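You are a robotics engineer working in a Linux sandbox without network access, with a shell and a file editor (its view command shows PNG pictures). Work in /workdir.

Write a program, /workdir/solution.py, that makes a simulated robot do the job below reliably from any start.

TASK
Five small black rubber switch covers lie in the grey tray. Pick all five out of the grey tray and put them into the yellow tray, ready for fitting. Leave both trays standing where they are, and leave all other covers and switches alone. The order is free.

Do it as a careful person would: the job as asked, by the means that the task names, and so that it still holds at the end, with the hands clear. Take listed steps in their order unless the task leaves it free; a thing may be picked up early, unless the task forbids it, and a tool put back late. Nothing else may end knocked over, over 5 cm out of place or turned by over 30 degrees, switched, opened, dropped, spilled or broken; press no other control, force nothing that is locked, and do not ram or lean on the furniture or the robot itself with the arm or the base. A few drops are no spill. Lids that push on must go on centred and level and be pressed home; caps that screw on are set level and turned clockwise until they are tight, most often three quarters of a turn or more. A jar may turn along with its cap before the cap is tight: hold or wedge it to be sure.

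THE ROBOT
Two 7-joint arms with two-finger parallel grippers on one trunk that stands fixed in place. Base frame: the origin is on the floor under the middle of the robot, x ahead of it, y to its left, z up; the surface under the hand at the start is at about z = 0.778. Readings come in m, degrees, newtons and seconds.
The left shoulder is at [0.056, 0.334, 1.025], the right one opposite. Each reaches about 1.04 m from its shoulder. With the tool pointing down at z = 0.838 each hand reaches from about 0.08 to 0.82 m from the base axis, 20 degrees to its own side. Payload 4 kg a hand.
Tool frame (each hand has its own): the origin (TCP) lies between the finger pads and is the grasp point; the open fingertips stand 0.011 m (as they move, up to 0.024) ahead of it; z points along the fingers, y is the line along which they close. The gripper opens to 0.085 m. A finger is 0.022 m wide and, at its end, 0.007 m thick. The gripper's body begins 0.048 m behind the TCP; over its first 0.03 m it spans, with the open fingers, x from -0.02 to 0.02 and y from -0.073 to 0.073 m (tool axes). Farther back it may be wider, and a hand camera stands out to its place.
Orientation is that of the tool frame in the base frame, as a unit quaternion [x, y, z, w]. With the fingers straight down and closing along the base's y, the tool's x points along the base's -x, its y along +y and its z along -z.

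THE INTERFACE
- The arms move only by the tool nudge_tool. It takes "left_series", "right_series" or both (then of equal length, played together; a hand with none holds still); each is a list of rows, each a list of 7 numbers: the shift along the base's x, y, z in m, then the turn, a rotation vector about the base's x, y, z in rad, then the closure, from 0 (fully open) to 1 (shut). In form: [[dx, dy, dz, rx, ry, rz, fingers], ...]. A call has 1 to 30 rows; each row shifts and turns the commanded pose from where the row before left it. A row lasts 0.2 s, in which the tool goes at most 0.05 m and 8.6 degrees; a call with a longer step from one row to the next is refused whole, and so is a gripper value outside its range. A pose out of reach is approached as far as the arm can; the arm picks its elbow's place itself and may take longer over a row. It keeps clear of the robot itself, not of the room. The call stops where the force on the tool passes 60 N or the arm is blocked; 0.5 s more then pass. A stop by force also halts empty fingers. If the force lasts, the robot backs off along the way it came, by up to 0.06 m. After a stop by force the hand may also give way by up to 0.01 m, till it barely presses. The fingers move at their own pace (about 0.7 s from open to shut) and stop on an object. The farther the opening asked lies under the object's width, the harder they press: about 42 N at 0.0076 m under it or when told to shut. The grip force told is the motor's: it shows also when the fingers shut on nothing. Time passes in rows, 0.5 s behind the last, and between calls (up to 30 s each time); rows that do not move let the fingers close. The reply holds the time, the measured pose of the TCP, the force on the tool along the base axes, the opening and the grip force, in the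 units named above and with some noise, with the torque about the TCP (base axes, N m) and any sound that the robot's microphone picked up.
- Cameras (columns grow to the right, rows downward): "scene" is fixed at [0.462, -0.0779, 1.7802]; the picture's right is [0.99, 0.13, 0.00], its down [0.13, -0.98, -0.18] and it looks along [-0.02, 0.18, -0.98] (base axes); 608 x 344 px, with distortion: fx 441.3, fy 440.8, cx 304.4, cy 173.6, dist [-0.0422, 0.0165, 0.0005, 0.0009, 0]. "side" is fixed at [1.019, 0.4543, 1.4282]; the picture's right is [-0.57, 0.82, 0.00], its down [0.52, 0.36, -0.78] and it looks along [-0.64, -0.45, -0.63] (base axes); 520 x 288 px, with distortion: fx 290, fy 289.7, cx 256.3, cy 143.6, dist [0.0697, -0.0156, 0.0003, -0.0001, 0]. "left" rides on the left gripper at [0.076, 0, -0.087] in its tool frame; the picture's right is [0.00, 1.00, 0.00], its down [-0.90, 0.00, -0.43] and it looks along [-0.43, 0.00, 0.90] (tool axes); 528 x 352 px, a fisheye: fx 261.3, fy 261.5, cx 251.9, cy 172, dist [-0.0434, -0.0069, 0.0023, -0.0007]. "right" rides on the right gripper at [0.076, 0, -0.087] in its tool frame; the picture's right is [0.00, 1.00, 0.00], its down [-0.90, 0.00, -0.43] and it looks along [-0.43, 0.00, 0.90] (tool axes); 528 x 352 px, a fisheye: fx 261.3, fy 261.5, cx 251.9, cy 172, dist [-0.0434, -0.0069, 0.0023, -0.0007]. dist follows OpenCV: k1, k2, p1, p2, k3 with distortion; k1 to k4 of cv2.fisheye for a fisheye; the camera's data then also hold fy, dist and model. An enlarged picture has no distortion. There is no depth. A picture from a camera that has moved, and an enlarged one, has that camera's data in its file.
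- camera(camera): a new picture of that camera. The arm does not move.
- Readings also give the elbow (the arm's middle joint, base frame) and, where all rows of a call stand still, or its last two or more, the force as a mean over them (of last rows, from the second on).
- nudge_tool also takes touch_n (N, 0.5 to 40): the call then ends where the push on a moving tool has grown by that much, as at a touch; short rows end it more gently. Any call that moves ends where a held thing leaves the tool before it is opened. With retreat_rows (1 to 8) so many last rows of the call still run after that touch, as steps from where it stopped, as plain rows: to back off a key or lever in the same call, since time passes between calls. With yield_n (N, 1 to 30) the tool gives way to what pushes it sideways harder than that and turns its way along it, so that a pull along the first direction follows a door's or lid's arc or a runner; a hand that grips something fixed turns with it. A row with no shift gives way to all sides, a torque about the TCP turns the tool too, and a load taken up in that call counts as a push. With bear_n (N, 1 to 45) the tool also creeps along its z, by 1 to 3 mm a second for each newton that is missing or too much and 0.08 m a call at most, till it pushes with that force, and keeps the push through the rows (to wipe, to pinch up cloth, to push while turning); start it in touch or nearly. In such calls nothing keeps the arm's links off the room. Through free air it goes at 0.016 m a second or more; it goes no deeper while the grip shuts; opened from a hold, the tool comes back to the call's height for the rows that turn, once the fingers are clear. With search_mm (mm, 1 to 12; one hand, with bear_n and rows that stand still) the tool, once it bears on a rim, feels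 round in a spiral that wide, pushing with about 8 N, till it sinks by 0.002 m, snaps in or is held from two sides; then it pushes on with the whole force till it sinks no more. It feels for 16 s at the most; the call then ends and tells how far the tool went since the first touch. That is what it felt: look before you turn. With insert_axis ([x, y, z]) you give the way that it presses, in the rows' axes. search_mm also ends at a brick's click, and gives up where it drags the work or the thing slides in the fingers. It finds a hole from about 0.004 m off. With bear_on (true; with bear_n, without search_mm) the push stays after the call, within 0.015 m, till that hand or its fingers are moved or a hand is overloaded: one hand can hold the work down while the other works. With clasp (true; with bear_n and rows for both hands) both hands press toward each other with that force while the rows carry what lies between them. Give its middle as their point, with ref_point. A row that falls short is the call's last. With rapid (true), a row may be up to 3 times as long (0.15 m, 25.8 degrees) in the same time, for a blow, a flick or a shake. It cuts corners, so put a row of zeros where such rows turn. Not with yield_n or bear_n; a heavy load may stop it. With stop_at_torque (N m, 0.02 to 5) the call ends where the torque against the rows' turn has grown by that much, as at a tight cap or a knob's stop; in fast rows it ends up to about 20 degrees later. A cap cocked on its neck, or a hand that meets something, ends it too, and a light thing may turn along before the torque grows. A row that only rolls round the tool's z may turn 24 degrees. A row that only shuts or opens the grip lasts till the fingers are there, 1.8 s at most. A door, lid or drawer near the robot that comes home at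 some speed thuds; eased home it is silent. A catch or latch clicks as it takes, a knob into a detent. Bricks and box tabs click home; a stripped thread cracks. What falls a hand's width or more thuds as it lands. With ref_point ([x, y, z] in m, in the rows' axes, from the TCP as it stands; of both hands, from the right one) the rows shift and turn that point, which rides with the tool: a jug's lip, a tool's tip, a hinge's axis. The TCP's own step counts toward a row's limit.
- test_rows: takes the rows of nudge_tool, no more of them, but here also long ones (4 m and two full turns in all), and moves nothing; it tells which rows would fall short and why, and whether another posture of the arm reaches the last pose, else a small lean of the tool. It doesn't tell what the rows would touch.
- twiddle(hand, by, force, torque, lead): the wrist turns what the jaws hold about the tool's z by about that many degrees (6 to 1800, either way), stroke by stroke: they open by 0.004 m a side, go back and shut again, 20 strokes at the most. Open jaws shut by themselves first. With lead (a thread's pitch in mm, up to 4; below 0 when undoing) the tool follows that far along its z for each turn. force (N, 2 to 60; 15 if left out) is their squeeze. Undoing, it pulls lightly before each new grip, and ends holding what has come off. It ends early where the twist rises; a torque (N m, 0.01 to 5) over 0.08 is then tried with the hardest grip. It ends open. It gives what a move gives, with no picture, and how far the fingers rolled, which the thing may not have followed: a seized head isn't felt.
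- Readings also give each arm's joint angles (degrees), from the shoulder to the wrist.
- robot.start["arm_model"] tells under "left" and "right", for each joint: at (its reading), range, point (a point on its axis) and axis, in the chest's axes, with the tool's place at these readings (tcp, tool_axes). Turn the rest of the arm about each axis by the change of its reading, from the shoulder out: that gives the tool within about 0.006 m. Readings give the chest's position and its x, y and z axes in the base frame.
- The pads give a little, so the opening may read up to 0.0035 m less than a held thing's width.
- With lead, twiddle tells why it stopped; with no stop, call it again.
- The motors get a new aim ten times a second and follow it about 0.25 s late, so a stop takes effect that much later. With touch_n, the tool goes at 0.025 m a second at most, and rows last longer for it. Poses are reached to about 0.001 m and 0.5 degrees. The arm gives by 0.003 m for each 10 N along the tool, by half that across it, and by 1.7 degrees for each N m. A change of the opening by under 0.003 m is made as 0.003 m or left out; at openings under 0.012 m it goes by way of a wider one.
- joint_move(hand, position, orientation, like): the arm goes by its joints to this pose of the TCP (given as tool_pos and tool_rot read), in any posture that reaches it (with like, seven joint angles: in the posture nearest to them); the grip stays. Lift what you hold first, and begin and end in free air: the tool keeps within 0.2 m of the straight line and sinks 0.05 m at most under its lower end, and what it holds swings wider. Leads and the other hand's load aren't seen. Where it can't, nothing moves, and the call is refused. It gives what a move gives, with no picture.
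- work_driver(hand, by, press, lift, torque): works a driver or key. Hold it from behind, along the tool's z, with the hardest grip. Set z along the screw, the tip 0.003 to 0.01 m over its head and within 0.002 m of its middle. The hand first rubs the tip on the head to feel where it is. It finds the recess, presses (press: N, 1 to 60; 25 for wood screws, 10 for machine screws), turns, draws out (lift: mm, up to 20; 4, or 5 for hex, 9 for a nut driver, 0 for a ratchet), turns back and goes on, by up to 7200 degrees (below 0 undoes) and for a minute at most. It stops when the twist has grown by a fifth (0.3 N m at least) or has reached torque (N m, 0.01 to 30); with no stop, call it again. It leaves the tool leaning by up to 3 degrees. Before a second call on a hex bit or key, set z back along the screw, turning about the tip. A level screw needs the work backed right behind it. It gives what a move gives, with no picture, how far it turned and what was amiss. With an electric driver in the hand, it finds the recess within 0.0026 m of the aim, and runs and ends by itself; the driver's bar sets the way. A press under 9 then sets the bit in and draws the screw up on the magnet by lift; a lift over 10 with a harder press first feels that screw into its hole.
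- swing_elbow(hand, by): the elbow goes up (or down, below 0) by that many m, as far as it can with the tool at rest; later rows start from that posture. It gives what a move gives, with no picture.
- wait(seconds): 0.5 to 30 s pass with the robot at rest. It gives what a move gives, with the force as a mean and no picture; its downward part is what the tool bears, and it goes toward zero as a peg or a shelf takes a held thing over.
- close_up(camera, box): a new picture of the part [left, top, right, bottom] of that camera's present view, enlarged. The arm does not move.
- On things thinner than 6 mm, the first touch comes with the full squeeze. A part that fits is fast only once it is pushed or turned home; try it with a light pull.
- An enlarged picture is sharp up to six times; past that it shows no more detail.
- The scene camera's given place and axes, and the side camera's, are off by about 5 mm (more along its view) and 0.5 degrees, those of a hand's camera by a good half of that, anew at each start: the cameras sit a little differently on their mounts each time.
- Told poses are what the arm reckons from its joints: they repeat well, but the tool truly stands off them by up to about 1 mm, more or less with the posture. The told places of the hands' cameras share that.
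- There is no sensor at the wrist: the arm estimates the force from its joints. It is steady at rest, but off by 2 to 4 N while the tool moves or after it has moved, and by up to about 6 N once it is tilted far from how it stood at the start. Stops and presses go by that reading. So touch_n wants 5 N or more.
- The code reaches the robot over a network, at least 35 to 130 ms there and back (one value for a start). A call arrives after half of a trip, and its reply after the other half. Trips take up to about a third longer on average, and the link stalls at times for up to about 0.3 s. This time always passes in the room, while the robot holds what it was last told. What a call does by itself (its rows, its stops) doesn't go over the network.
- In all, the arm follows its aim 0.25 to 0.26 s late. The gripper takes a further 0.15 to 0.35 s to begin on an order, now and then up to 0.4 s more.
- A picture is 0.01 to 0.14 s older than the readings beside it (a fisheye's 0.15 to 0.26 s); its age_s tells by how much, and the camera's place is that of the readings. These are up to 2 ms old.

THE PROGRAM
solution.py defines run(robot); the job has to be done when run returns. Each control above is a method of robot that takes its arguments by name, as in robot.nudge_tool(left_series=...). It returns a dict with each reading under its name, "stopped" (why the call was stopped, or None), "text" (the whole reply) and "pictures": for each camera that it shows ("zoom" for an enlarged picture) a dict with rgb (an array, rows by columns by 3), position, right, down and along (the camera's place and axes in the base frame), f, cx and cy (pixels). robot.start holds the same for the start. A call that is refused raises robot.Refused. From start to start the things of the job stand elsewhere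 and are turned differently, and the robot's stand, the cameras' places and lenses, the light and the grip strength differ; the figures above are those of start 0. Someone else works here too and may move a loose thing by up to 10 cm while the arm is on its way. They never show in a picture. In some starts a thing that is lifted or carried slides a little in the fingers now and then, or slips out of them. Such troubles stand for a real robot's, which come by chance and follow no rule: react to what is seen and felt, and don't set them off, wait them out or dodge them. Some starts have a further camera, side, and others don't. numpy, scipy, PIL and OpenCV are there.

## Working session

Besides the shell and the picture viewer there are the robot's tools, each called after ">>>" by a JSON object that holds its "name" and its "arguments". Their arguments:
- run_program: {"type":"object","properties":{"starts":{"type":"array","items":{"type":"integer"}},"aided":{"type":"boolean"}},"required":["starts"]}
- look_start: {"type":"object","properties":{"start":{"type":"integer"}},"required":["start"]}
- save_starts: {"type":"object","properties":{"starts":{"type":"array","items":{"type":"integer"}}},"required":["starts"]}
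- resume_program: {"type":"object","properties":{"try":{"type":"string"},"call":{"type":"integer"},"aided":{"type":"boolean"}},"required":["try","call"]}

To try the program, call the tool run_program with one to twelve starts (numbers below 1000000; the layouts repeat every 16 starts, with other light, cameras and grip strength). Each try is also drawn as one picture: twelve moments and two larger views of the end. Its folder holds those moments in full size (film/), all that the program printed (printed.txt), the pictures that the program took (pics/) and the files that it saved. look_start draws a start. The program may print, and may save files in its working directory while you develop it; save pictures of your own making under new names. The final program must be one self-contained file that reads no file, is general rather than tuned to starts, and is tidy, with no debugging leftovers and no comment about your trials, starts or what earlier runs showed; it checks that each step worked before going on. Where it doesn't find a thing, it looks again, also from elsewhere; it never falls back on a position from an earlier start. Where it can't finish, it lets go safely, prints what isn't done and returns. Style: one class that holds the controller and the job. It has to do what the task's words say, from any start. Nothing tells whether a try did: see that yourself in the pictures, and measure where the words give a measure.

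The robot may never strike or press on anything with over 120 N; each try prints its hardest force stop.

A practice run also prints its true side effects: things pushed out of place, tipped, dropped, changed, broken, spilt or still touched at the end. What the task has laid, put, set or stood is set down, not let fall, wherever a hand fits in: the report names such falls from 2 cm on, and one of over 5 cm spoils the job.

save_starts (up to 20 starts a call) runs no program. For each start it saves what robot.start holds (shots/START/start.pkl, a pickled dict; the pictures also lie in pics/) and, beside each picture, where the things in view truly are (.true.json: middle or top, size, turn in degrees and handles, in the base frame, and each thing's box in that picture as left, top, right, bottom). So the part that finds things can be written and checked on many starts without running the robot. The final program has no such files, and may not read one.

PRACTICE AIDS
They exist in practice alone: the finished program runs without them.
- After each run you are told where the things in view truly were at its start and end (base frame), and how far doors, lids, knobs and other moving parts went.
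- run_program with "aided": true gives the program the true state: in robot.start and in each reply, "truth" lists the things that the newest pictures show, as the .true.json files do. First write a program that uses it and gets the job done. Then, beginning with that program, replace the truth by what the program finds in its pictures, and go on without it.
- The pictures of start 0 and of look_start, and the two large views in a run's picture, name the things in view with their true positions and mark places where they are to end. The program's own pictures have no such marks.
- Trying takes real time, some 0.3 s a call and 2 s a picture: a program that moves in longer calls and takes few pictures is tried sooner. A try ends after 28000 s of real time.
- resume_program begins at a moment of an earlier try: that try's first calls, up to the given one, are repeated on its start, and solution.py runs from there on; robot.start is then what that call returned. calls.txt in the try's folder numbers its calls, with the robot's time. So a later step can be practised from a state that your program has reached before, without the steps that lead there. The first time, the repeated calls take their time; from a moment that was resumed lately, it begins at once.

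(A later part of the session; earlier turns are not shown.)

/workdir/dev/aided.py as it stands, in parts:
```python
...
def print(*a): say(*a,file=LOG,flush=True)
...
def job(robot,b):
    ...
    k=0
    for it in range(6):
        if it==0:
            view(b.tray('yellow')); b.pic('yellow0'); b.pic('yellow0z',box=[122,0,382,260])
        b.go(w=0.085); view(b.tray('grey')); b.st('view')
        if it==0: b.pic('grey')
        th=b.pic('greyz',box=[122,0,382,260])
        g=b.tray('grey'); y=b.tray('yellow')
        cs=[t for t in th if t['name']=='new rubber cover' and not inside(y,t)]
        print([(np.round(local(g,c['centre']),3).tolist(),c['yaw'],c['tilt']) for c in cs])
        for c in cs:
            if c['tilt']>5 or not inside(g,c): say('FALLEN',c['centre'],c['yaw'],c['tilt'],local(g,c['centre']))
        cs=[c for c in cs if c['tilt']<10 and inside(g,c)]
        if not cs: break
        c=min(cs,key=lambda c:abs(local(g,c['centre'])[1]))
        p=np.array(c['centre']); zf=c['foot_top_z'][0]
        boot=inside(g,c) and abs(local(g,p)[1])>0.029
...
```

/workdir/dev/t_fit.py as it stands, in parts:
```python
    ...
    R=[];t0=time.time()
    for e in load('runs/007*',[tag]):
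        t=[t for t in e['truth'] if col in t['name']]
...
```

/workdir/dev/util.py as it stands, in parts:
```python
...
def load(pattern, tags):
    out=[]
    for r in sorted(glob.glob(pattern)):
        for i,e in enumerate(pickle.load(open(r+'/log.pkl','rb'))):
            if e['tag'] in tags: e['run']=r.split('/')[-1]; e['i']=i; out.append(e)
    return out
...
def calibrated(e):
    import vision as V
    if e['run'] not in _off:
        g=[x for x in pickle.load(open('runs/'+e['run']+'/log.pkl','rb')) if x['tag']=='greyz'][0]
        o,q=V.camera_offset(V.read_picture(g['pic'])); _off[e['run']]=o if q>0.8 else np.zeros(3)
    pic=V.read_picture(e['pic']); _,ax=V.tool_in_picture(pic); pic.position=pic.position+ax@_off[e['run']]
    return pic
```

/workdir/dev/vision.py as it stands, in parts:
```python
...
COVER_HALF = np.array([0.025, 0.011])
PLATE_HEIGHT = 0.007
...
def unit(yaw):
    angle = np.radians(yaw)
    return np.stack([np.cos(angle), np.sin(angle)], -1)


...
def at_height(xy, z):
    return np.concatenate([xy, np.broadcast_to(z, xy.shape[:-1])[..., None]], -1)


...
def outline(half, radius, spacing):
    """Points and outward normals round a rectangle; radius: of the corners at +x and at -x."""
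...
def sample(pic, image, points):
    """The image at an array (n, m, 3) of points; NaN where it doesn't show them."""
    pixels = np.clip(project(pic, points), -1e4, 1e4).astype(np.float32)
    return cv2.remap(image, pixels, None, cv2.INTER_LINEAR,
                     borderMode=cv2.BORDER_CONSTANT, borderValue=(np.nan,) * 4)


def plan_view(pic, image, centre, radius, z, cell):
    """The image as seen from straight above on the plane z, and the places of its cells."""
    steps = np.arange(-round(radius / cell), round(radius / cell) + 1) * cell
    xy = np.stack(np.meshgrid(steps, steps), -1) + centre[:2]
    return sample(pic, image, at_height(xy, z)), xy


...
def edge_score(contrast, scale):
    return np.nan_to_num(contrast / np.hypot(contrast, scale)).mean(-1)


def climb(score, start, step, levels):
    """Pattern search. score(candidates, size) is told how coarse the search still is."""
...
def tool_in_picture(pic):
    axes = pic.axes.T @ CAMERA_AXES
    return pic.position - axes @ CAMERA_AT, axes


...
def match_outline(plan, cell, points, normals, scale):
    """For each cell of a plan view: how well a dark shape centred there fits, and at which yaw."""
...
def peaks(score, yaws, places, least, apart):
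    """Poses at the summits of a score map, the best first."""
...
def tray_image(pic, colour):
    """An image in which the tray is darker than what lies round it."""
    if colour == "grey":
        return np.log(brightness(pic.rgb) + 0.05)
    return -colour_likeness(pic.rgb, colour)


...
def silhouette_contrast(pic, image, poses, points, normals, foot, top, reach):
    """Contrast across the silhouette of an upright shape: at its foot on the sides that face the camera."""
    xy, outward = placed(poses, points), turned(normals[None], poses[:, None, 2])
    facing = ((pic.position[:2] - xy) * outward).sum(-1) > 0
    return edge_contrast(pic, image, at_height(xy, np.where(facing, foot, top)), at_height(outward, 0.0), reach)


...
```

```bash
cd /workdir; cat >> dev/vision.py <<'E'


def fit_cover(pic, guess, floor):
    """The pose of a cover that stands on its plate, the hole end at +x, and how well its edge is seen."""
    image = tray_image(pic, "grey")
    points, normals = outline(COVER_HALF, COVER_CORNERS, 0.002)
    top = floor + np.where(points[:, 0] > 0, PLATE_HEIGHT, PLATE_HEIGHT / 2)

    def contrast(poses, reach):
        return silhouette_contrast(pic, image, poses, points, normals, floor + 0.001, top, reach)

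    pose, value = climb(lambda p, size: edge_score(contrast(p, max(0.0015 * size, 0.0007)), 0.3),
                        guess, [0.001, 0.001, 3.0], 4)
    return SimpleNamespace(xy=pose[:2], yaw=pose[2], value=value, fit=np.mean(contrast(pose[None], 0.001) > 0.1))


def spot_covers(pic, centre, radius, floor):
    cell = 0.001
    plan, places = plan_view(pic, tray_image(pic, "grey"), centre, radius, floor + 0.004, cell)
    score, yaws = match_outline(plan, cell, *outline(COVER_HALF, 0.007, 2 * cell), 0.06)
    return list(peaks(score, yaws, places, 0.35, 0.018))
E
sed -i 's/^PLATE_HEIGHT = .*/COVER_CORNERS = (0.011, 0.004)\nPLATE_HEIGHT = 0.007/' dev/vision.py
cat > dev/t_cov.py <<'E'
import sys; sys.path.insert(0,'dev')
from util import *
from vision import *
import time
def disc(pic,img,c,r0,r1,z):
    p=np.concatenate([r*unit(np.arange(0,360,20.)) for r in np.linspace(r0,r1,3)])+c
    return np.nanmedian(sample(pic,img,at_height(p[None],z)))
R=[];F=[];t0=time.time();n=0
for e in load('runs/007*',['greyz','end']):
    pic=calibrated(e); n+=1
    T=[t for t in e['truth'] if t['name']=='new rubber cover']
    c=pic.position[:2]; used=[]
    img=tray_image(pic,'grey')
    for p,s in spot_covers(pic,c,0.12,0.782):
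        a,b=sorted([fit_cover(pic,p+[0,0,k],0.782) for k in (0,180)],key=lambda f:-f.value)
        t=min(T,key=lambda t:np.linalg.norm(a.xy-t['centre'][:2])) if T else None
        u=unit(a.yaw)
        hole=disc(pic,img,a.xy+0.014*u,0,0.002,0.785); plate=disc(pic,img,a.xy+0.014*u,0.0065,0.009,0.789); cone=disc(pic,img,a.xy-0.014*u,0.0065,0.009,0.79)
        row=[s,a.value,a.value-b.value,a.fit,hole,plate,cone]
        if t and np.linalg.norm(a.xy-t['centre'][:2])<0.006:
            used.append(id(t))
            _,ax=tool_in_picture(pic); d=ax.T@np.r_[a.xy-t['centre'][:2],0]*1000; dy=(a.yaw-t['yaw']+180)%360-180
            if t['tilt']>5 or abs(dy)>3 or np.hypot(*d[:2])>2.2: print(e['run'],e['i'],'tilt',t['tilt'],np.round([d[0],d[1],dy]+row,2))
            if t['tilt']<=5: R.append([d[0],d[1],dy]+row)
        else:
            F.append(row)
            if a.value>0.4: print('FALSE',e['run'],e['i'],a.xy,np.round(row,2))
    for t in T:
        if id(t) not in used and np.abs(np.subtract(t['centre'][:2],c)).max()<0.1: print('MISS',e['run'],e['i'],t['centre'],t['tilt'])
R=np.array(R);F=np.array(F)
print(len(R),R.mean(0).round(2),R.std(0).round(2),R.min(0).round(2),R.max(0).round(2),sep='\n'); print(len(F),F.max(0).round(2),(time.time()-t0)/n)
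E
python dev/t_cov.py
```

```text
007_start10 4 tilt 0 [  1.92  -0.67 178.88   0.76   0.7    0.02   0.94  -1.33  -1.91  -1.22]
FALSE 007_start10 4 [0.7915 0.1086] [ 0.72  0.44  0.06  0.57 -1.42 -1.2  -1.13]
FALSE 007_start10 4 [0.7332 0.1669] [ 0.72  0.45  0.05  0.54 -1.39 -1.17 -1.21]
FALSE 007_start10 4 [0.6717 0.0614] [ 0.61  0.44  0.01  0.69 -0.92 -1.27 -1.8 ]
FALSE 007_start10 4 [0.7005 0.0911] [ 0.6   0.45  0.05  0.61 -1.22 -1.79 -1.2 ]
FALSE 007_start10 4 [0.7125 0.1669] [ 0.56  0.41  0.03  0.49 -1.38 -1.17 -0.94]
007_start10 7 tilt 0 [ 2.4   0.32 -0.75  0.96  0.91  0.09  1.   -0.81 -1.19 -1.87]
007_start10 7 tilt 0 [  1.88   0.67 179.25   0.76   0.69   0.02   0.91  -1.31  -1.88  -1.23]
FALSE 007_start10 7 [0.7901 0.1072] [ 0.71  0.44  0.05  0.55 -1.41 -1.19 -1.13]
FALSE 007_start10 7 [0.7319 0.1657] [ 0.7   0.44  0.05  0.54 -1.35 -1.16 -1.21]
FALSE 007_start10 7 [0.7116 0.1658] [ 0.56  0.41  0.02  0.49 -1.33 -1.15 -0.91]
FALSE 007_start10 7 [0.7371 0.0759] [ 0.41  0.55  0.09  0.66 -1.22 -0.72 -1.31]
007_start10 10 tilt 0 [  0.66   0.7  179.62   0.78   0.69   0.01   0.9   -1.32  -1.88  -1.21]
FALSE 007_start10 10 [0.789  0.1073] [ 0.71  0.43  0.07  0.55 -1.38 -1.18 -1.13]
FALSE 007_start10 10 [0.731  0.1653] [ 0.7   0.44  0.06  0.52 -1.38 -1.16 -1.2 ]
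FALSE 007_start10 10 [0.7364 0.076 ] [ 0.42  0.55  0.09  0.66 -1.25 -0.7  -1.33]
007_start10 13 tilt 0 [ 3.25  0.74 -0.38  0.96  0.91  0.08  1.   -0.83 -1.19 -1.83]
007_start10 13 tilt 0 [ 3.59  0.39 -0.38  0.94  0.88  0.1   1.   -0.96 -1.48 -1.69]
FALSE 007_start10 13 [0.7921 0.1065] [ 0.71  0.44  0.07  0.54 -1.33 -1.16 -1.12]
FALSE 007_start10 13 [0.7329 0.165 ] [ 0.7   0.44  0.05  0.52 -1.29 -1.13 -1.15]
FALSE 007_start10 13 [0.7124 0.165 ] [ 0.57  0.4   0.03  0.49 -1.3  -1.13 -0.85]
007_start10 13 tilt 0 [ 3.25  0.74 -0.38  0.42  0.91  0.44  1.   -0.83 -1.19 -1.83]
007_start10 16 tilt 0 [ 2.86  0.   -0.75  0.92  0.89  0.11  1.   -0.95 -1.49 -1.72]
FALSE 007_start10 16 [0.7929 0.1072] [ 0.72  0.45  0.07  0.66 -1.36 -1.13 -1.05]
FALSE 007_start10 16 [0.7331 0.1667] [ 0.71  0.44  0.05  0.55 -1.29 -1.14 -1.12]
FALSE 007_start10 16 [0.7128 0.1666] [ 0.56  0.42  0.04  0.48 -1.3  -1.15 -0.84]
FALSE 007_start10 19 [ 0.5058 -0.0555] [ 0.68  0.43  0.08  0.55 -1.1  -0.86 -0.83]
FALSE 007_start10 19 [ 0.4739 -0.1364] [ 0.6   0.4   0.    0.64 -1.34 -1.06 -1.71]
FALSE 007_start10 19 [ 0.5262 -0.1205] [ 0.59  0.44  0.01  0.6  -1.26 -1.67 -0.71]
FALSE 007_start10 19 [ 0.5019 -0.0756] [ 0.58  0.4   0.03  0.6  -1.87 -1.77 -0.81]
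FALSE 007_start10 19 [ 0.4118 -0.183 ] [ 0.54  0.55  0.03  0.75 -1.47 -0.57 -1.48]
FALSE 007_start10 19 [ 0.4217 -0.1322] [ 0.53  0.45  0.08  0.61 -1.39 -1.69 -1.23]
FALSE 007_start12 4 [0.7917 0.1104] [ 0.73  0.46  0.07  0.69 -1.34 -1.15 -1.1 ]
FALSE 007_start12 4 [0.7319 0.1696] [ 0.7   0.47  0.06  0.58 -1.29 -1.13 -1.18]
007_start12 4 tilt 0 [  0.22  -0.9  179.25   0.67   0.7    0.01   0.9   -1.27  -1.82  -1.14]
FALSE 007_start12 4 [0.6995 0.0924] [ 0.59  0.44  0.06  0.61 -1.17 -1.7  -1.19]
FALSE 007_start12 4 [0.6703 0.062 ] [ 0.59  0.43  0.02  0.61 -1.3  -1.73 -1.24]
FALSE 007_start12 4 [0.7113 0.1694] [ 0.56  0.4   0.03  0.49 -1.29 -1.14 -0.96]
FALSE 007_start12 4 [0.7149 0.0769] [ 0.56  0.42  0.05  0.6  -1.17 -1.72 -1.16]
FALSE 007_start12 4 [0.7953 0.0835] [ 0.4   0.41  0.03  0.66 -0.73 -0.66 -0.8 ]
FALSE 007_start12 7 [0.7916 0.1102] [ 0.72  0.48  0.07  0.73 -1.36 -1.16 -1.11]
FALSE 007_start12 7 [0.7316 0.1704] [ 0.72  0.46  0.03  0.57 -1.31 -1.16 -1.18]
FALSE 007_start12 7 [0.7006 0.1156] [ 0.41  0.44  0.05  0.64 -1.35 -1.03 -1.12]
FALSE 007_start12 10 [0.7894 0.1102] [ 0.73  0.47  0.07  0.73 -1.37 -1.16 -1.11]
FALSE 007_start12 10 [0.73   0.1698] [ 0.71  0.46  0.04  0.58 -1.33 -1.16 -1.18]
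FALSE 007_start12 10 [0.7096 0.1695] [ 0.54  0.41  0.04  0.49 -1.34 -1.16 -0.98]
FALSE 007_start12 13 [0.7906 0.1098] [ 0.73  0.45  0.06  0.72 -1.39 -1.18 -1.09]
FALSE 007_start12 13 [0.731  0.1693] [ 0.71  0.46  0.05  0.6  -1.27 -1.13 -1.13]
FALSE 007_start12 13 [0.7105 0.169 ] [ 0.57  0.42  0.03  0.49 -1.27 -1.13 -0.89]
FALSE 007_start12 13 [0.7361 0.0776] [ 0.41  0.55  0.07  0.64 -1.25 -0.7  -1.31]
FALSE 007_start12 16 [0.7319 0.1698] [ 0.71  0.47  0.05  0.63 -1.25 -1.13 -1.1 ]
FALSE 007_start12 16 [0.791  0.1099] [ 0.7   0.48  0.07  0.72 -1.3  -1.13 -1.04]
FALSE 007_start12 19 [0.4536 0.0325] [ 0.67  0.44  0.08  0.54 -0.95 -0.75 -0.75]
FALSE 007_start12 19 [ 0.5156 -0.0241] [ 0.66  0.41  0.05  0.54 -0.84 -0.73 -0.71]
FALSE 007_start12 19 [ 0.4942 -0.024 ] [ 0.63  0.46  0.01  0.55 -0.84 -0.76 -1.65]
FALSE 007_start12 19 [0.4561 0.0126] [ 0.6   0.4   0.03  0.55 -1.46 -1.74 -0.75]
FALSE 007_start12 19 [ 0.4476 -0.0538] [ 0.58  0.4   0.01  0.66 -1.12 -1.64 -0.99]
FALSE 007_start12 19 [ 0.4045 -0.1228] [ 0.51  0.57  0.17  0.7  -0.62 -0.47 -1.48]
FALSE 007_start12 19 [ 0.4238 -0.1018] [ 0.42  0.43  0.07  0.52 -0.14 -0.14 -1.5 ]
FALSE 007_start13 4 [0.7906 0.1112] [ 0.72  0.46  0.05  0.69 -1.48 -1.21 -1.15]
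FALSE 007_start13 4 [0.7323 0.1691] [ 0.72  0.45  0.04  0.58 -1.33 -1.14 -1.25]
FALSE 007_start13 4 [0.6711 0.0632] [ 0.61  0.44  0.01  0.73 -1.02 -1.29 -1.77]
FALSE 007_start13 4 [0.6994 0.093 ] [ 0.6   0.45  0.06  0.66 -1.23 -1.81 -1.22]
007_start13 7 tilt 0 [   0.01   -0.15 -180.      0.79    0.67    0.      0.94   -1.25   -1.83   -1.2 ]
FALSE 007_start13 7 [0.7901 0.1092] [ 0.76  0.48  0.07  0.69 -1.42 -1.22 -1.16]
FALSE 007_start13 7 [0.7324 0.1672] [ 0.73  0.46  0.04  0.63 -1.34 -1.12 -1.19]
007_start13 7 tilt 0 [ 0.28  5.06  0.75  0.41  0.48  0.11  0.82 -1.25 -1.24 -1.35]
007_start13 10 tilt 0 [  -0.57   -0.45 -180.      0.82    0.68    0.      0.93   -1.28   -1.89   -1.21]
FALSE 007_start13 10 [0.7893 0.1108] [ 0.74  0.49  0.04  0.75 -1.42 -1.27 -1.16]
FALSE 007_start13 10 [0.7312 0.1687] [ 0.72  0.45  0.04  0.55 -1.32 -1.16 -1.22]
FALSE 007_start13 13 [0.7311 0.169 ] [ 0.73  0.41  0.01  0.66 -1.33 -1.14 -1.16]
FALSE 007_start13 13 [0.7891 0.1096] [ 0.71  0.46  0.06  0.69 -1.38 -1.18 -1.1 ]
FALSE 007_start13 16 [0.7315 0.1688] [ 0.76  0.45  0.06  0.63 -1.27 -1.11 -1.13]
FALSE 007_start13 16 [0.7904 0.1104] [ 0.73  0.46  0.05  0.7  -1.36 -1.18 -1.06]
FALSE 007_start13 19 [0.4738 0.0157] [ 0.69  0.49  0.08  0.75 -1.31 -1.71 -1.62]
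FALSE 007_start13 19 [0.4908 0.0768] [ 0.6   0.41  0.03  0.54 -0.99 -0.76 -0.94]
FALSE 007_start13 19 [ 0.4814 -0.0868] [ 0.59  0.43  0.04  0.49 -0.6  -0.42 -1.6 ]
FALSE 007_start13 19 [0.4194 0.0333] [ 0.52  0.41  0.03  0.54 -0.86 -0.69 -1.04]
FALSE 007_start13 19 [ 0.5369 -0.0484] [ 0.51  0.41  0.05  0.52 -0.86 -0.74 -1.6 ]
FALSE 007_start15 4 [0.8264 0.1446] [ 0.73  0.45  0.06  0.63 -1.34 -1.13 -1.12]
FALSE 007_start15 4 [0.7677 0.2035] [ 0.71  0.45  0.03  0.57 -1.35 -1.17 -1.19]
FALSE 007_start15 4 [0.7345 0.1276] [ 0.58  0.43  0.05  0.58 -1.18 -1.74 -1.27]
FALSE 007_start15 4 [0.7468 0.2034] [ 0.58  0.42  0.04  0.48 -1.37 -1.17 -0.93]
FALSE 007_start15 4 [0.7057 0.0972] [ 0.58  0.44  0.02  0.6  -1.3  -1.77 -1.25]
FALSE 007_start15 4 [0.75  0.112] [ 0.54  0.42  0.06  0.58 -1.2  -1.75 -1.19]
FALSE 007_start15 4 [0.6709 0.0787] [ 0.53  0.41  0.02  0.49 -0.98 -0.88 -1.1 ]
007_start15 7 tilt 0 [ 2.41 -0.57 -0.38  0.96  0.92  0.08  1.   -0.8  -1.19 -1.86]
007_start15 7 tilt 0 [  1.55  -1.27 179.25   0.76   0.71   0.03   0.87  -1.32  -1.87  -1.15]
FALSE 007_start15 7 [0.8288 0.1425] [ 0.72  0.46  0.07  0.67 -1.34 -1.16 -1.12]
FALSE 007_start15 7 [0.7684 0.2027] [ 0.7   0.45  0.04  0.57 -1.36 -1.19 -1.17]
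FALSE 007_start15 7 [0.7481 0.2024] [ 0.6   0.42  0.03  0.49 -1.36 -1.18 -0.96]
FALSE 007_start15 7 [0.6469 0.1014] [ 0.59  0.4   0.07  0.49 -1.13 -0.93 -0.93]
FALSE 007_start15 7 [0.8333 0.1183] [ 0.52  0.4   0.02  0.64 -0.85 -0.78 -0.7 ]
FALSE 007_start15 7 [0.6713 0.0765] [ 0.51  0.43  0.02  0.66 -0.97 -0.88 -1.09]
007_start15 7 tilt 0 [ 2.41 -0.57 -0.38  0.4   0.92  0.44  1.   -0.8  -1.19 -1.86]
007_start15 10 tilt 0 [  -0.71   -0.71 -179.62    0.74    0.69    0.02    0.91   -1.3    -1.86   -1.16]
FALSE 007_start15 10 [0.8251 0.1448] [ 0.73  0.46  0.09  0.63 -1.36 -1.15 -1.13]
FALSE 007_start15 10 [0.766  0.2053] [ 0.71  0.4   0.02  0.64 -1.19 -1.17 -1.1 ]
FALSE 007_start15 10 [0.7451 0.2031] [ 0.55  0.4   0.03  0.49 -1.39 -1.18 -0.95]
FALSE 007_start15 10 [0.7715 0.1133] [ 0.43  0.54  0.07  0.63 -1.25 -0.7  -1.32]
FALSE 007_start15 10 [0.7352 0.15  ] [ 0.39  0.44  0.07  0.63 -1.38 -0.93 -1.14]
FALSE 007_start15 13 [0.8271 0.1436] [ 0.73  0.45  0.05  0.72 -1.3  -1.11 -1.04]
007_start15 13 tilt 0 [   0.41   -0.15 -180.      0.72    0.71    0.02    0.94   -1.3    -1.83   -1.16]
FALSE 007_start15 13 [0.768  0.2023] [ 0.71  0.44  0.03  0.55 -1.33 -1.16 -1.18]
FALSE 007_start15 13 [0.7473 0.2022] [ 0.56  0.41  0.03  0.49 -1.33 -1.16 -0.94]
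FALSE 007_start15 16 [0.8264 0.1432] [ 0.71  0.46  0.09  0.67 -1.27 -1.1  -1.03]
FALSE 007_start15 16 [0.7677 0.2019] [ 0.69  0.44  0.03  0.58 -1.3  -1.11 -1.1 ]
FALSE 007_start15 16 [0.7465 0.2014] [ 0.6   0.41  0.02  0.48 -1.3  -1.12 -0.86]
FALSE 007_start15 19 [ 0.5554 -0.1315] [ 0.6   0.41  0.07  0.49 -0.79 -0.72 -0.82]
FALSE 007_start15 19 [ 0.5127 -0.205 ] [ 0.6   0.46  0.04  0.57 -0.54 -0.44 -1.52]
FALSE 007_start15 19 [ 0.4354 -0.1448] [ 0.58  0.43  0.05  0.6  -1.45 -1.52 -1.36]
FALSE 007_start15 19 [ 0.4478 -0.1191] [ 0.55  0.4   0.05  0.57 -1.43 -1.7  -0.88]
FALSE 007_start15 19 [ 0.4254 -0.0903] [ 0.53  0.42  0.02  0.61 -0.66 -0.75 -1.18]
FALSE 007_start15 19 [ 0.4139 -0.1607] [ 0.48  0.41  0.03  0.43 -0.31 -0.29 -1.64]
007_start15 19 tilt 1 [-5.01  0.9  -1.    0.39  0.59  0.27  0.73 -1.45 -0.99 -1.59]
007_start3 4 tilt 0 [  0.6   -1.44 179.62   0.76   0.68   0.     0.93  -1.3   -1.81  -1.18]
FALSE 007_start3 4 [0.7911 0.1113] [ 0.73  0.44  0.03  0.58 -1.34 -1.15 -1.11]
FALSE 007_start3 4 [0.7321 0.1696] [ 0.71  0.45  0.05  0.57 -1.29 -1.13 -1.18]
FALSE 007_start3 4 [0.6978 0.0918] [ 0.58  0.41  0.03  0.52 -1.2  -1.68 -1.12]
FALSE 007_start3 4 [0.6708 0.063 ] [ 0.58  0.41  0.    0.63 -0.98 -1.24 -1.72]
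FALSE 007_start3 4 [0.7155 0.077 ] [ 0.54  0.4   0.05  0.58 -1.18 -1.69 -1.17]
007_start3 7 tilt 0 [ 1.34 -3.13 -0.38  0.94  0.88  0.12  1.   -0.99 -1.44 -1.64]
007_start3 7 tilt 0 [ 1.51 -3.83 -0.38  0.92  0.89  0.08  1.   -0.93 -1.18 -1.76]
007_start3 7 tilt 0 [  0.47  -2.95 179.25   0.77   0.71   0.01   0.94  -1.27  -1.8   -1.22]
007_start3 7 tilt 0 [ 1.16 -2.07 -0.12  0.76  0.77  0.18  0.96 -1.11 -1.05 -1.71]
FALSE 007_start3 7 [0.7929 0.1124] [ 0.74  0.44  0.03  0.61 -1.35 -1.18 -1.1 ]
FALSE 007_start3 7 [0.7334 0.1712] [ 0.71  0.45  0.06  0.54 -1.3  -1.13 -1.17]
007_start3 7 tilt 0 [ 1.51 -3.83 -0.38  0.4   0.89  0.44  1.   -0.93 -1.18 -1.76]
FALSE 007_start3 10 [0.7907 0.1106] [ 0.73  0.44  0.04  0.6  -1.38 -1.16 -1.13]
FALSE 007_start3 10 [0.7316 0.1695] [ 0.72  0.44  0.06  0.55 -1.33 -1.14 -1.19]
FALSE 007_start3 10 [0.737  0.0786] [ 0.41  0.52  0.09  0.67 -1.23 -0.79 -1.32]
FALSE 007_start3 13 [0.7903 0.1106] [ 0.74  0.45  0.04  0.6  -1.4  -1.18 -1.12]
FALSE 007_start3 13 [0.7313 0.1696] [ 0.69  0.44  0.04  0.51 -1.24 -1.11 -1.14]
FALSE 007_start3 13 [0.711  0.1695] [ 0.55  0.4   0.05  0.49 -1.25 -1.11 -0.87]
FALSE 007_start3 13 [0.7373 0.0788] [ 0.4   0.53  0.08  0.67 -1.22 -0.83 -1.35]
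007_start3 16 tilt 0 [ 1.19 -2.31 -0.38  0.93  0.87  0.1   1.   -1.02 -1.48 -1.63]
FALSE 007_start3 16 [0.7915 0.1108] [ 0.74  0.45  0.04  0.6  -1.31 -1.12 -1.04]
FALSE 007_start3 16 [0.7327 0.1698] [ 0.72  0.44  0.05  0.55 -1.26 -1.12 -1.12]
FALSE 007_start3 21 [0.7899 0.1101] [ 0.72  0.44  0.02  0.6  -1.34 -1.12 -1.04]
FALSE 007_start3 21 [0.7313 0.1697] [ 0.72  0.44  0.05  0.54 -1.24 -1.1  -1.13]
FALSE 007_start3 22 [ 0.5037 -0.1049] [ 0.55  0.51  0.14  0.7  -0.64 -0.86 -1.35]
FALSE 007_start3 22 [ 0.4719 -0.1451] [ 0.54  0.57  0.21  0.69 -1.39 -0.72 -1.49]
FALSE 007_start3 22 [ 0.4048 -0.0311] [ 0.54  0.44  0.06  0.57 -0.71 -0.73 -1.3 ]
FALSE 007_start3 22 [ 0.3898 -0.1011] [ 0.52  0.41  0.04  0.43 -0.32 -0.3  -1.59]
FALSE 007_start3 22 [ 0.3733 -0.0727] [ 0.51  0.41  0.05  0.49 -0.68 -0.59 -1.06]
FALSE 007_start3 22 [ 0.4486 -0.1286] [ 0.49  0.43  0.06  0.52 -0.13 -0.09 -1.47]
FALSE 007_start3 22 [ 0.4828 -0.0899] [ 0.41  0.51  0.09  0.63 -0.6  -0.47 -1.38]
007_start4 4 tilt 0 [ -0.66  -0.57 179.25   0.8    0.67   0.02   0.93  -1.32  -1.86  -1.21]
FALSE 007_start4 4 [0.7317 0.1681] [ 0.73  0.44  0.03  0.52 -1.35 -1.16 -1.18]
FALSE 007_start4 4 [0.79   0.1098] [ 0.72  0.45  0.05  0.63 -1.39 -1.18 -1.13]
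FALSE 007_start4 4 [0.6699 0.0623] [ 0.61  0.45  0.02  0.69 -0.98 -1.3  -1.8 ]
FALSE 007_start4 4 [0.7148 0.0765] [ 0.56  0.4   0.05  0.58 -1.25 -1.75 -1.22]
FALSE 007_start4 4 [0.635  0.0428] [ 0.51  0.4   0.01  0.63 -0.92 -0.85 -1.15]
007_start4 7 tilt 0 [ -0.56  -0.35 179.62   0.8    0.68   0.01   0.93  -1.33  -1.86  -1.21]
FALSE 007_start4 7 [0.7897 0.1098] [ 0.73  0.45  0.05  0.66 -1.38 -1.18 -1.12]
FALSE 007_start4 7 [0.7311 0.1683] [ 0.71  0.44  0.04  0.57 -1.34 -1.15 -1.18]
FALSE 007_start4 7 [0.7363 0.0779] [ 0.42  0.54  0.09  0.66 -1.24 -0.78 -1.35]
FALSE 007_start4 10 [0.7908 0.1105] [ 0.73  0.45  0.05  0.66 -1.4  -1.18 -1.12]
FALSE 007_start4 10 [0.7321 0.1689] [ 0.72  0.44  0.04  0.57 -1.33 -1.14 -1.18]
007_start4 13 tilt 0 [ -0.02   0.33 179.62   0.78   0.69   0.     0.93  -1.34  -1.87  -1.23]
FALSE 007_start4 13 [0.7911 0.1087] [ 0.72  0.45  0.05  0.66 -1.37 -1.14 -1.06]
FALSE 007_start4 13 [0.7327 0.1669] [ 0.7   0.44  0.05  0.52 -1.37 -1.16 -1.18]
FALSE 007_start4 18 [0.792 0.109] [ 0.73  0.44  0.04  0.72 -1.34 -1.11 -1.03]
FALSE 007_start4 18 [0.7333 0.1673] [ 0.71  0.44  0.06  0.55 -1.27 -1.12 -1.09]
FALSE 007_start4 23 [0.79   0.1086] [ 0.73  0.46  0.05  0.73 -1.34 -1.13 -1.04]
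FALSE 007_start4 23 [0.7323 0.1667] [ 0.72  0.45  0.05  0.57 -1.26 -1.12 -1.09]
007_start4 24 tilt 152 [ 0.67  3.61  0.    0.86  0.76  0.1   0.96 -1.5  -1.71 -1.77]
FALSE 007_start4 24 [ 0.4737 -0.0346] [ 0.68  0.43  0.08  0.61 -0.96 -0.76 -0.74]
FALSE 007_start4 24 [ 0.5337 -0.09  ] [ 0.65  0.42  0.06  0.57 -0.87 -0.72 -0.71]
007_start4 24 tilt 0 [-1.41  3.7   2.62  0.64  0.7   0.09  0.82 -1.08 -0.94 -1.65]
FALSE 007_start4 24 [ 0.4222 -0.1886] [ 0.55  0.57  0.05  0.64 -0.72 -0.52 -1.55]
FALSE 007_start4 24 [ 0.4387 -0.073 ] [ 0.51  0.4   0.05  0.52 -0.68 -0.48 -1.74]
FALSE 007_start4 24 [ 0.4433 -0.1652] [ 0.45  0.4   0.03  0.46 -0.08 -0.06 -1.57]
007_start5 4 tilt 0 [ 1.5  -1.72  0.    0.94  0.87  0.1   1.   -0.94 -1.55 -1.75]
FALSE 007_start5 4 [0.7909 0.109 ] [ 0.71  0.47  0.06  0.61 -1.44 -1.23 -1.21]
FALSE 007_start5 4 [0.7319 0.1673] [ 0.7   0.46  0.03  0.52 -1.42 -1.25 -1.29]
FALSE 007_start5 4 [0.6713 0.0619] [ 0.62  0.43  0.01  0.67 -0.93 -1.32 -1.79]
FALSE 007_start5 4 [0.6363 0.0425] [ 0.59  0.41  0.01  0.6  -0.99 -0.9  -1.22]
FALSE 007_start5 4 [0.7115 0.1674] [ 0.59  0.42  0.03  0.49 -1.41 -1.23 -0.99]
FALSE 007_start5 4 [0.7    0.0915] [ 0.59  0.43  0.05  0.6  -1.22 -1.76 -1.21]
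FALSE 007_start5 4 [0.7157 0.0761] [ 0.56  0.42  0.04  0.6  -1.19 -1.75 -1.2 ]
FALSE 007_start5 7 [0.7903 0.1086] [ 0.74  0.47  0.07  0.64 -1.47 -1.22 -1.21]
FALSE 007_start5 7 [0.7308 0.1669] [ 0.7   0.46  0.05  0.52 -1.45 -1.24 -1.29]
FALSE 007_start5 7 [0.7106 0.1668] [ 0.59  0.43  0.03  0.49 -1.45 -1.24 -1.01]
FALSE 007_start5 7 [0.6347 0.0412] [ 0.58  0.42  0.03  0.61 -0.93 -0.9  -1.22]
007_start5 10 tilt 0 [   0.48    0.43 -179.62    0.75    0.68    0.03    0.91   -1.29   -1.87   -1.16]
FALSE 007_start5 10 [0.7888 0.1096] [ 0.71  0.45  0.05  0.58 -1.44 -1.24 -1.21]
FALSE 007_start5 10 [0.7303 0.1671] [ 0.69  0.45  0.03  0.52 -1.43 -1.24 -1.28]
FALSE 007_start5 10 [0.7099 0.1668] [ 0.59  0.43  0.03  0.49 -1.43 -1.24 -0.99]
FALSE 007_start5 10 [0.7367 0.0777] [ 0.4   0.54  0.07  0.63 -1.28 -0.64 -1.31]
007_start5 13 tilt 0 [  0.38  -0.28 179.62   0.72   0.67   0.01   0.94  -1.33  -1.88  -1.13]
FALSE 007_start5 13 [0.7898 0.1099] [ 0.71  0.47  0.07  0.64 -1.44 -1.22 -1.14]
FALSE 007_start5 13 [0.7311 0.1681] [ 0.7   0.45  0.05  0.52 -1.4  -1.25 -1.27]
FALSE 007_start5 13 [0.7108 0.1678] [ 0.58  0.42  0.02  0.49 -1.4  -1.25 -0.99]
007_start5 16 tilt 0 [ 2.6  -0.35 -0.38  0.94  0.89  0.11  1.   -0.95 -1.56 -1.7 ]
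FALSE 007_start5 16 [0.7915 0.107 ] [ 0.72  0.45  0.06  0.57 -1.42 -1.16 -1.11]
FALSE 007_start5 16 [0.7321 0.166 ] [ 0.7   0.46  0.06  0.52 -1.33 -1.18 -1.2 ]
FALSE 007_start5 16 [0.7116 0.1658] [ 0.59  0.43  0.03  0.49 -1.33 -1.19 -0.91]
FALSE 007_start5 21 [0.7902 0.1104] [ 0.72  0.47  0.06  0.66 -1.41 -1.17 -1.1 ]
FALSE 007_start5 21 [0.7314 0.1688] [ 0.7   0.46  0.04  0.52 -1.35 -1.18 -1.19]
FALSE 007_start5 21 [0.7112 0.1687] [ 0.59  0.41  0.03  0.49 -1.35 -1.17 -0.89]
007_start5 21 tilt 161 [ 0.8  -5.82  1.75  0.53  0.47  0.02  0.67 -1.24 -1.35 -1.3 ]
FALSE 007_start5 22 [ 0.3719 -0.0107] [ 0.69  0.43  0.05  0.6  -0.99 -0.75 -0.7 ]
FALSE 007_start5 22 [ 0.4493 -0.0381] [ 0.69  0.46  0.07  0.58 -0.99 -0.88 -0.76]
FALSE 007_start5 22 [ 0.3369 -0.1545] [ 0.56  0.57  0.05  0.76 -0.71 -0.54 -1.49]
FALSE 007_start5 22 [ 0.3844 -0.1801] [ 0.55  0.43  0.05  0.48 -0.53 -0.32 -1.71]
FALSE 007_start5 22 [ 0.4135 -0.091 ] [ 0.51  0.45  0.09  0.57 -0.08 -0.1  -1.58]
FALSE 007_start5 22 [ 0.3644 -0.0745] [ 0.51  0.43  0.08  0.57 -0.1  -0.11 -1.48]
FALSE 007_start5 22 [ 0.4283 -0.0517] [ 0.51  0.41  0.08  0.46 -1.18 -1.02 -1.07]
FALSE 007_start5 22 [ 0.2733 -0.129 ] [ 0.48  0.45  0.06  0.6  -0.92 -0.91 -1.35]
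FALSE 007_start5 22 [ 0.3977 -0.1419] [ 0.47  0.4   0.08  0.46 -0.09 -0.11 -1.62]
FALSE 007_start5 22 [ 0.2563 -0.112 ] [ 0.4   0.43  0.01  0.63 -1.28 -1.33 -1.36]
007_start6 4 tilt 0 [   1.46   -0.5  -179.62    0.84    0.69    0.      0.93   -1.31   -1.85   -1.25]
FALSE 007_start6 4 [0.6958 0.1308] [ 0.7   0.44  0.07  0.54 -1.45 -1.22 -1.23]
FALSE 007_start6 4 [0.7553 0.0719] [ 0.67  0.43  0.06  0.57 -1.36 -1.14 -1.16]
FALSE 007_start6 4 [0.6355 0.0254] [ 0.59  0.44  0.01  0.66 -1.3  -1.75 -1.26]
FALSE 007_start6 4 [0.6758 0.1308] [ 0.56  0.41  0.03  0.49 -1.42 -1.2  -0.96]
007_start6 7 tilt 0 [   1.52   -1.09 -180.      0.85    0.72    0.04    0.97   -1.29   -1.83   -1.2 ]
FALSE 007_start6 7 [0.6967 0.131 ] [ 0.68  0.44  0.04  0.51 -1.4  -1.2  -1.22]
FALSE 007_start6 7 [0.7562 0.0718] [ 0.68  0.42  0.06  0.55 -1.32 -1.15 -1.14]
FALSE 007_start6 7 [0.6762 0.131 ] [ 0.61  0.42  0.03  0.51 -1.4  -1.19 -0.96]
007_start6 10 tilt 0 [  -0.92    0.43 -179.62    0.78    0.7     0.04    0.96   -1.29   -1.82   -1.21]
FALSE 007_start6 10 [0.6949 0.1314] [ 0.69  0.43  0.02  0.52 -1.42 -1.19 -1.21]
FALSE 007_start6 10 [0.7529 0.0739] [ 0.67  0.43  0.06  0.54 -1.33 -1.15 -1.13]
FALSE 007_start6 10 [0.6742 0.1317] [ 0.58  0.41  0.03  0.49 -1.4  -1.18 -0.92]
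FALSE 007_start6 10 [ 0.6659 -0.0054] [ 0.47  0.41  0.09  0.51 -0.27 -0.31 -1.59]
FALSE 007_start6 10 [0.7013 0.0432] [ 0.41  0.53  0.08  0.63 -1.25 -0.72 -1.37]
007_start6 13 tilt 0 [  1.85  -0.9  179.62   0.83   0.7    0.     0.93  -1.3   -1.84  -1.19]
FALSE 007_start6 13 [0.6977 0.1309] [ 0.7   0.45  0.04  0.54 -1.42 -1.2  -1.21]
FALSE 007_start6 13 [0.7575 0.072 ] [ 0.7   0.43  0.06  0.52 -1.33 -1.11 -1.08]
FALSE 007_start6 13 [0.6772 0.1309] [ 0.59  0.41  0.02  0.49 -1.41 -1.2  -0.93]
FALSE 007_start6 13 [ 0.6608 -0.0143] [ 0.47  0.43  0.02  0.52 -1.64 -1.46 -0.55]
007_start6 13 tilt 0 [ 1.94  4.32  0.38  0.4   0.5   0.11  0.82 -1.06 -1.23 -1.36]
FALSE 007_start6 16 [0.6954 0.1305] [ 0.69  0.44  0.04  0.52 -1.31 -1.16 -1.14]
FALSE 007_start6 16 [0.7542 0.0722] [ 0.68  0.44  0.06  0.55 -1.32 -1.12 -1.07]
FALSE 007_start6 16 [0.6749 0.1305] [ 0.6   0.42  0.03  0.48 -1.32 -1.16 -0.9 ]
FALSE 007_start6 19 [0.4396 0.0125] [ 0.61  0.46  0.09  0.69 -1.35 -1.74 -1.56]
FALSE 007_start6 19 [ 0.4167 -0.0035] [ 0.61  0.48  0.06  0.7  -1.46 -1.66 -1.35]
FALSE 007_start6 19 [0.4469 0.0728] [ 0.6   0.42  0.05  0.52 -1.03 -0.79 -0.98]
FALSE 007_start6 19 [ 0.4647 -0.0905] [ 0.57  0.42  0.06  0.54 -0.41 -0.29 -1.52]
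FALSE 007_start6 19 [0.4272 0.0505] [ 0.54  0.41  0.04  0.6  -0.92 -0.83 -1.36]
FALSE 007_start6 19 [ 0.5117 -0.0425] [ 0.52  0.42  0.06  0.55 -0.85 -0.78 -1.6 ]
FALSE 007_start6 19 [0.3844 0.0199] [ 0.48  0.41  0.05  0.54 -0.82 -0.72 -0.95]
007_start7 4 tilt 0 [ 2.9   0.65 -0.75  0.96  0.84  0.08  1.   -0.95 -1.19 -1.79]
007_start7 4 tilt 0 [ 2.81  0.03 -0.75  0.95  0.81  0.08  1.   -1.05 -1.45 -1.62]
007_start7 4 tilt 0 [ 2.82  0.38 -0.5   0.93  0.85  0.12  1.   -0.97 -1.28 -1.68]
007_start7 4 tilt 0 [  2.99   0.91 179.25   0.84   0.66   0.01   0.94  -1.31  -1.79  -1.25]
007_start7 4 tilt 0 [ 2.3   0.03 -0.5   0.83  0.69  0.14  1.   -1.19 -1.18 -1.7 ]
FALSE 007_start7 4 [0.792  0.1072] [ 0.73  0.44  0.03  0.57 -1.35 -1.17 -1.11]
FALSE 007_start7 4 [0.7334 0.1654] [ 0.7   0.44  0.04  0.55 -1.34 -1.13 -1.15]
FALSE 007_start7 4 [0.6716 0.0601] [ 0.58  0.42  0.01  0.66 -1.02 -1.28 -1.7 ]
007_start7 7 tilt 0 [ 0.84  3.45 -0.75  0.96  0.85  0.09  1.   -0.95 -1.2  -1.82]
007_start7 7 tilt 0 [ 0.32  3.09 -0.38  0.95  0.81  0.07  1.   -1.08 -1.48 -1.64]
007_start7 7 tilt 0 [ 0.66  2.39 -0.12  0.84  0.71  0.12  1.   -1.21 -1.18 -1.73]
007_start7 7 tilt 0 [  0.58   3.01 179.25   0.82   0.64   0.03   0.91  -1.31  -1.82  -1.26]
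FALSE 007_start7 7 [0.7878 0.1063] [ 0.74  0.43  0.04  0.55 -1.43 -1.2  -1.12]
FALSE 007_start7 7 [0.7302 0.1638] [ 0.7   0.43  0.04  0.51 -1.37 -1.15 -1.17]
007_start7 7 tilt 0 [ 0.84  3.45 -0.75  0.41  0.85  0.42  1.   -0.95 -1.2  -1.82]
007_start7 10 tilt 0 [ -0.41   1.08 179.62   0.81   0.63   0.02   0.93  -1.3   -1.78  -1.23]
FALSE 007_start7 10 [0.7888 0.109 ] [ 0.74  0.45  0.05  0.6  -1.37 -1.17 -1.11]
FALSE 007_start7 10 [0.7304 0.1664] [ 0.71  0.42  0.04  0.52 -1.3  -1.13 -1.15]
007_start7 10 tilt 0 [-0.16  5.94  1.12  0.4   0.45  0.11  0.82 -1.21 -1.25 -1.36]
007_start7 13 tilt 0 [ 1.11  2.61 -1.12  0.96  0.85  0.09  1.   -0.94 -1.19 -1.8 ]
007_start7 13 tilt 0 [ 0.94  2.97 -0.75  0.95  0.81  0.07  1.   -1.07 -1.46 -1.64]
FALSE 007_start7 13 [0.7888 0.1057] [ 0.73  0.46  0.05  0.6  -1.37 -1.18 -1.11]
FALSE 007_start7 13 [0.731  0.1637] [ 0.7   0.43  0.04  0.54 -1.24 -1.11 -1.1 ]
007_start7 13 tilt 0 [ 1.11  2.61 -0.88  0.42  0.85  0.42  1.   -0.94 -1.19 -1.8 ]
FALSE 007_start7 16 [0.7896 0.1095] [ 0.72  0.45  0.04  0.7  -1.34 -1.17 -1.04]
FALSE 007_start7 16 [0.7311 0.1669] [ 0.71  0.44  0.05  0.54 -1.25 -1.11 -1.09]
FALSE 007_start7 16 [0.6947 0.0217] [ 0.46  0.42  0.02  0.52 -1.6  -1.44 -0.58]
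007_start7 19 tilt 0 [  -0.47    1.41 -179.62    0.85    0.62    0.03    0.96   -1.33   -1.69   -1.1 ]
FALSE 007_start7 19 [0.5217 0.0912] [ 0.64  0.43  0.01  0.6  -0.77 -0.66 -1.63]
FALSE 007_start7 19 [0.4556 0.0928] [ 0.6   0.42  0.04  0.66 -1.24 -1.57 -0.98]
FALSE 007_start7 19 [0.4147 0.0181] [ 0.55  0.45  0.03  0.55 -1.59 -1.32 -0.49]
FALSE 007_start8 4 [0.8266 0.1455] [ 0.74  0.46  0.06  0.67 -1.38 -1.17 -1.12]
FALSE 007_start8 4 [0.7677 0.204 ] [ 0.71  0.45  0.05  0.54 -1.36 -1.15 -1.19]
FALSE 007_start8 4 [0.7333 0.1265] [ 0.6   0.41  0.02  0.51 -1.22 -1.71 -1.05]
FALSE 007_start8 4 [0.7066 0.0981] [ 0.6   0.43  0.01  0.66 -0.9  -1.27 -1.76]
FALSE 007_start8 4 [0.7513 0.1122] [ 0.57  0.42  0.05  0.58 -1.18 -1.72 -1.18]
FALSE 007_start8 4 [0.6717 0.079 ] [ 0.52  0.41  0.03  0.64 -1.02 -0.9  -1.13]
007_start8 7 tilt 0 [   1.17   -0.78 -179.62    0.76    0.67    0.01    0.9    -1.32   -1.84   -1.2 ]
FALSE 007_start8 7 [0.8256 0.1447] [ 0.72  0.44  0.05  0.6  -1.4  -1.18 -1.13]
FALSE 007_start8 7 [0.7668 0.2028] [ 0.71  0.44  0.05  0.52 -1.35 -1.15 -1.21]
FALSE 007_start8 7 [0.7383 0.0651] [ 0.48  0.42  0.11  0.51 -0.26 -0.3  -1.62]
FALSE 007_start8 7 [0.7726 0.1128] [ 0.4   0.53  0.08  0.64 -1.35 -0.66 -1.3 ]
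007_start8 10 tilt 0 [ 0.83 -2.47  0.    0.96  0.9   0.09  1.   -0.78 -1.16 -1.81]
007_start8 10 tilt 0 [ 1.   -3.    0.    0.95  0.86  0.1   1.   -0.92 -1.47 -1.64]
007_start8 10 tilt 0 [  -0.21   -1.94 -180.      0.79    0.69    0.02    0.93   -1.3    -1.82   -1.17]
FALSE 007_start8 10 [0.8271 0.1458] [ 0.72  0.44  0.05  0.57 -1.41 -1.15 -1.11]
FALSE 007_start8 10 [0.768 0.204] [ 0.71  0.43  0.04  0.51 -1.33 -1.14 -1.16]
FALSE 007_start8 10 [0.7475 0.2038] [ 0.56  0.41  0.03  0.49 -1.33 -1.13 -0.94]
007_start8 10 tilt 0 [ 0.83 -2.47  0.    0.4   0.9   0.45  1.   -0.78 -1.16 -1.81]
007_start8 13 tilt 0 [-0.49 -2.23 -0.38  0.97  0.91  0.09  1.   -0.8  -1.17 -1.83]
007_start8 13 tilt 0 [ 0.37 -2.4  -0.38  0.93  0.88  0.11  1.   -0.94 -1.49 -1.68]
FALSE 007_start8 13 [0.8273 0.1456] [ 0.74  0.45  0.05  0.6  -1.41 -1.16 -1.11]
FALSE 007_start8 13 [0.768  0.2048] [ 0.71  0.46  0.06  0.6  -1.23 -1.11 -1.11]
007_start8 13 tilt 0 [-0.49 -2.23 -0.38  0.42  0.91  0.45  1.   -0.8  -1.17 -1.83]
007_start8 16 tilt 0 [ 1.26 -2.03 -0.38  0.95  0.85  0.09  1.   -0.94 -1.48 -1.64]
FALSE 007_start8 16 [0.8277 0.1438] [ 0.72  0.44  0.06  0.61 -1.33 -1.12 -1.04]
FALSE 007_start8 16 [0.7693 0.2019] [ 0.71  0.43  0.03  0.54 -1.23 -1.11 -1.11]
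FALSE 007_start8 16 [0.749  0.2019] [ 0.55  0.4   0.04  0.49 -1.23 -1.11 -0.85]
FALSE 007_start8 19 [ 0.5123 -0.0101] [ 0.55  0.42  0.05  0.6  -1.35 -1.55 -1.39]
FALSE 007_start8 19 [0.4861 0.0369] [ 0.47  0.4   0.01  0.64 -1.75 -1.3  -0.61]
FALSE 007_start8 19 [ 0.5669 -0.0328] [ 0.39  0.48  0.09  0.63 -0.54 -0.32 -1.25]
FALSE 007_start8 19 [0.4339 0.1229] [ 0.38  0.51  0.06  0.61 -1.35 -1.37 -1.37]
218
[ 0.67 -0.25  2.97  0.85  0.82  0.12  0.98 -1.   -1.34 -1.66]
[ 0.99  1.4  61.95  0.16  0.1   0.1   0.04  0.17  0.25  0.2 ]
[  -5.01   -3.83 -180.      0.39    0.45    0.      0.73   -1.45   -1.91   -1.9 ]
[  3.59   5.94 179.62   0.97   0.94   0.49   1.    -0.71  -0.7   -1.1 ]
2242 [ 0.76  0.57  0.21  0.76 -0.03  0.01  0.03] 1.333852767944336
```

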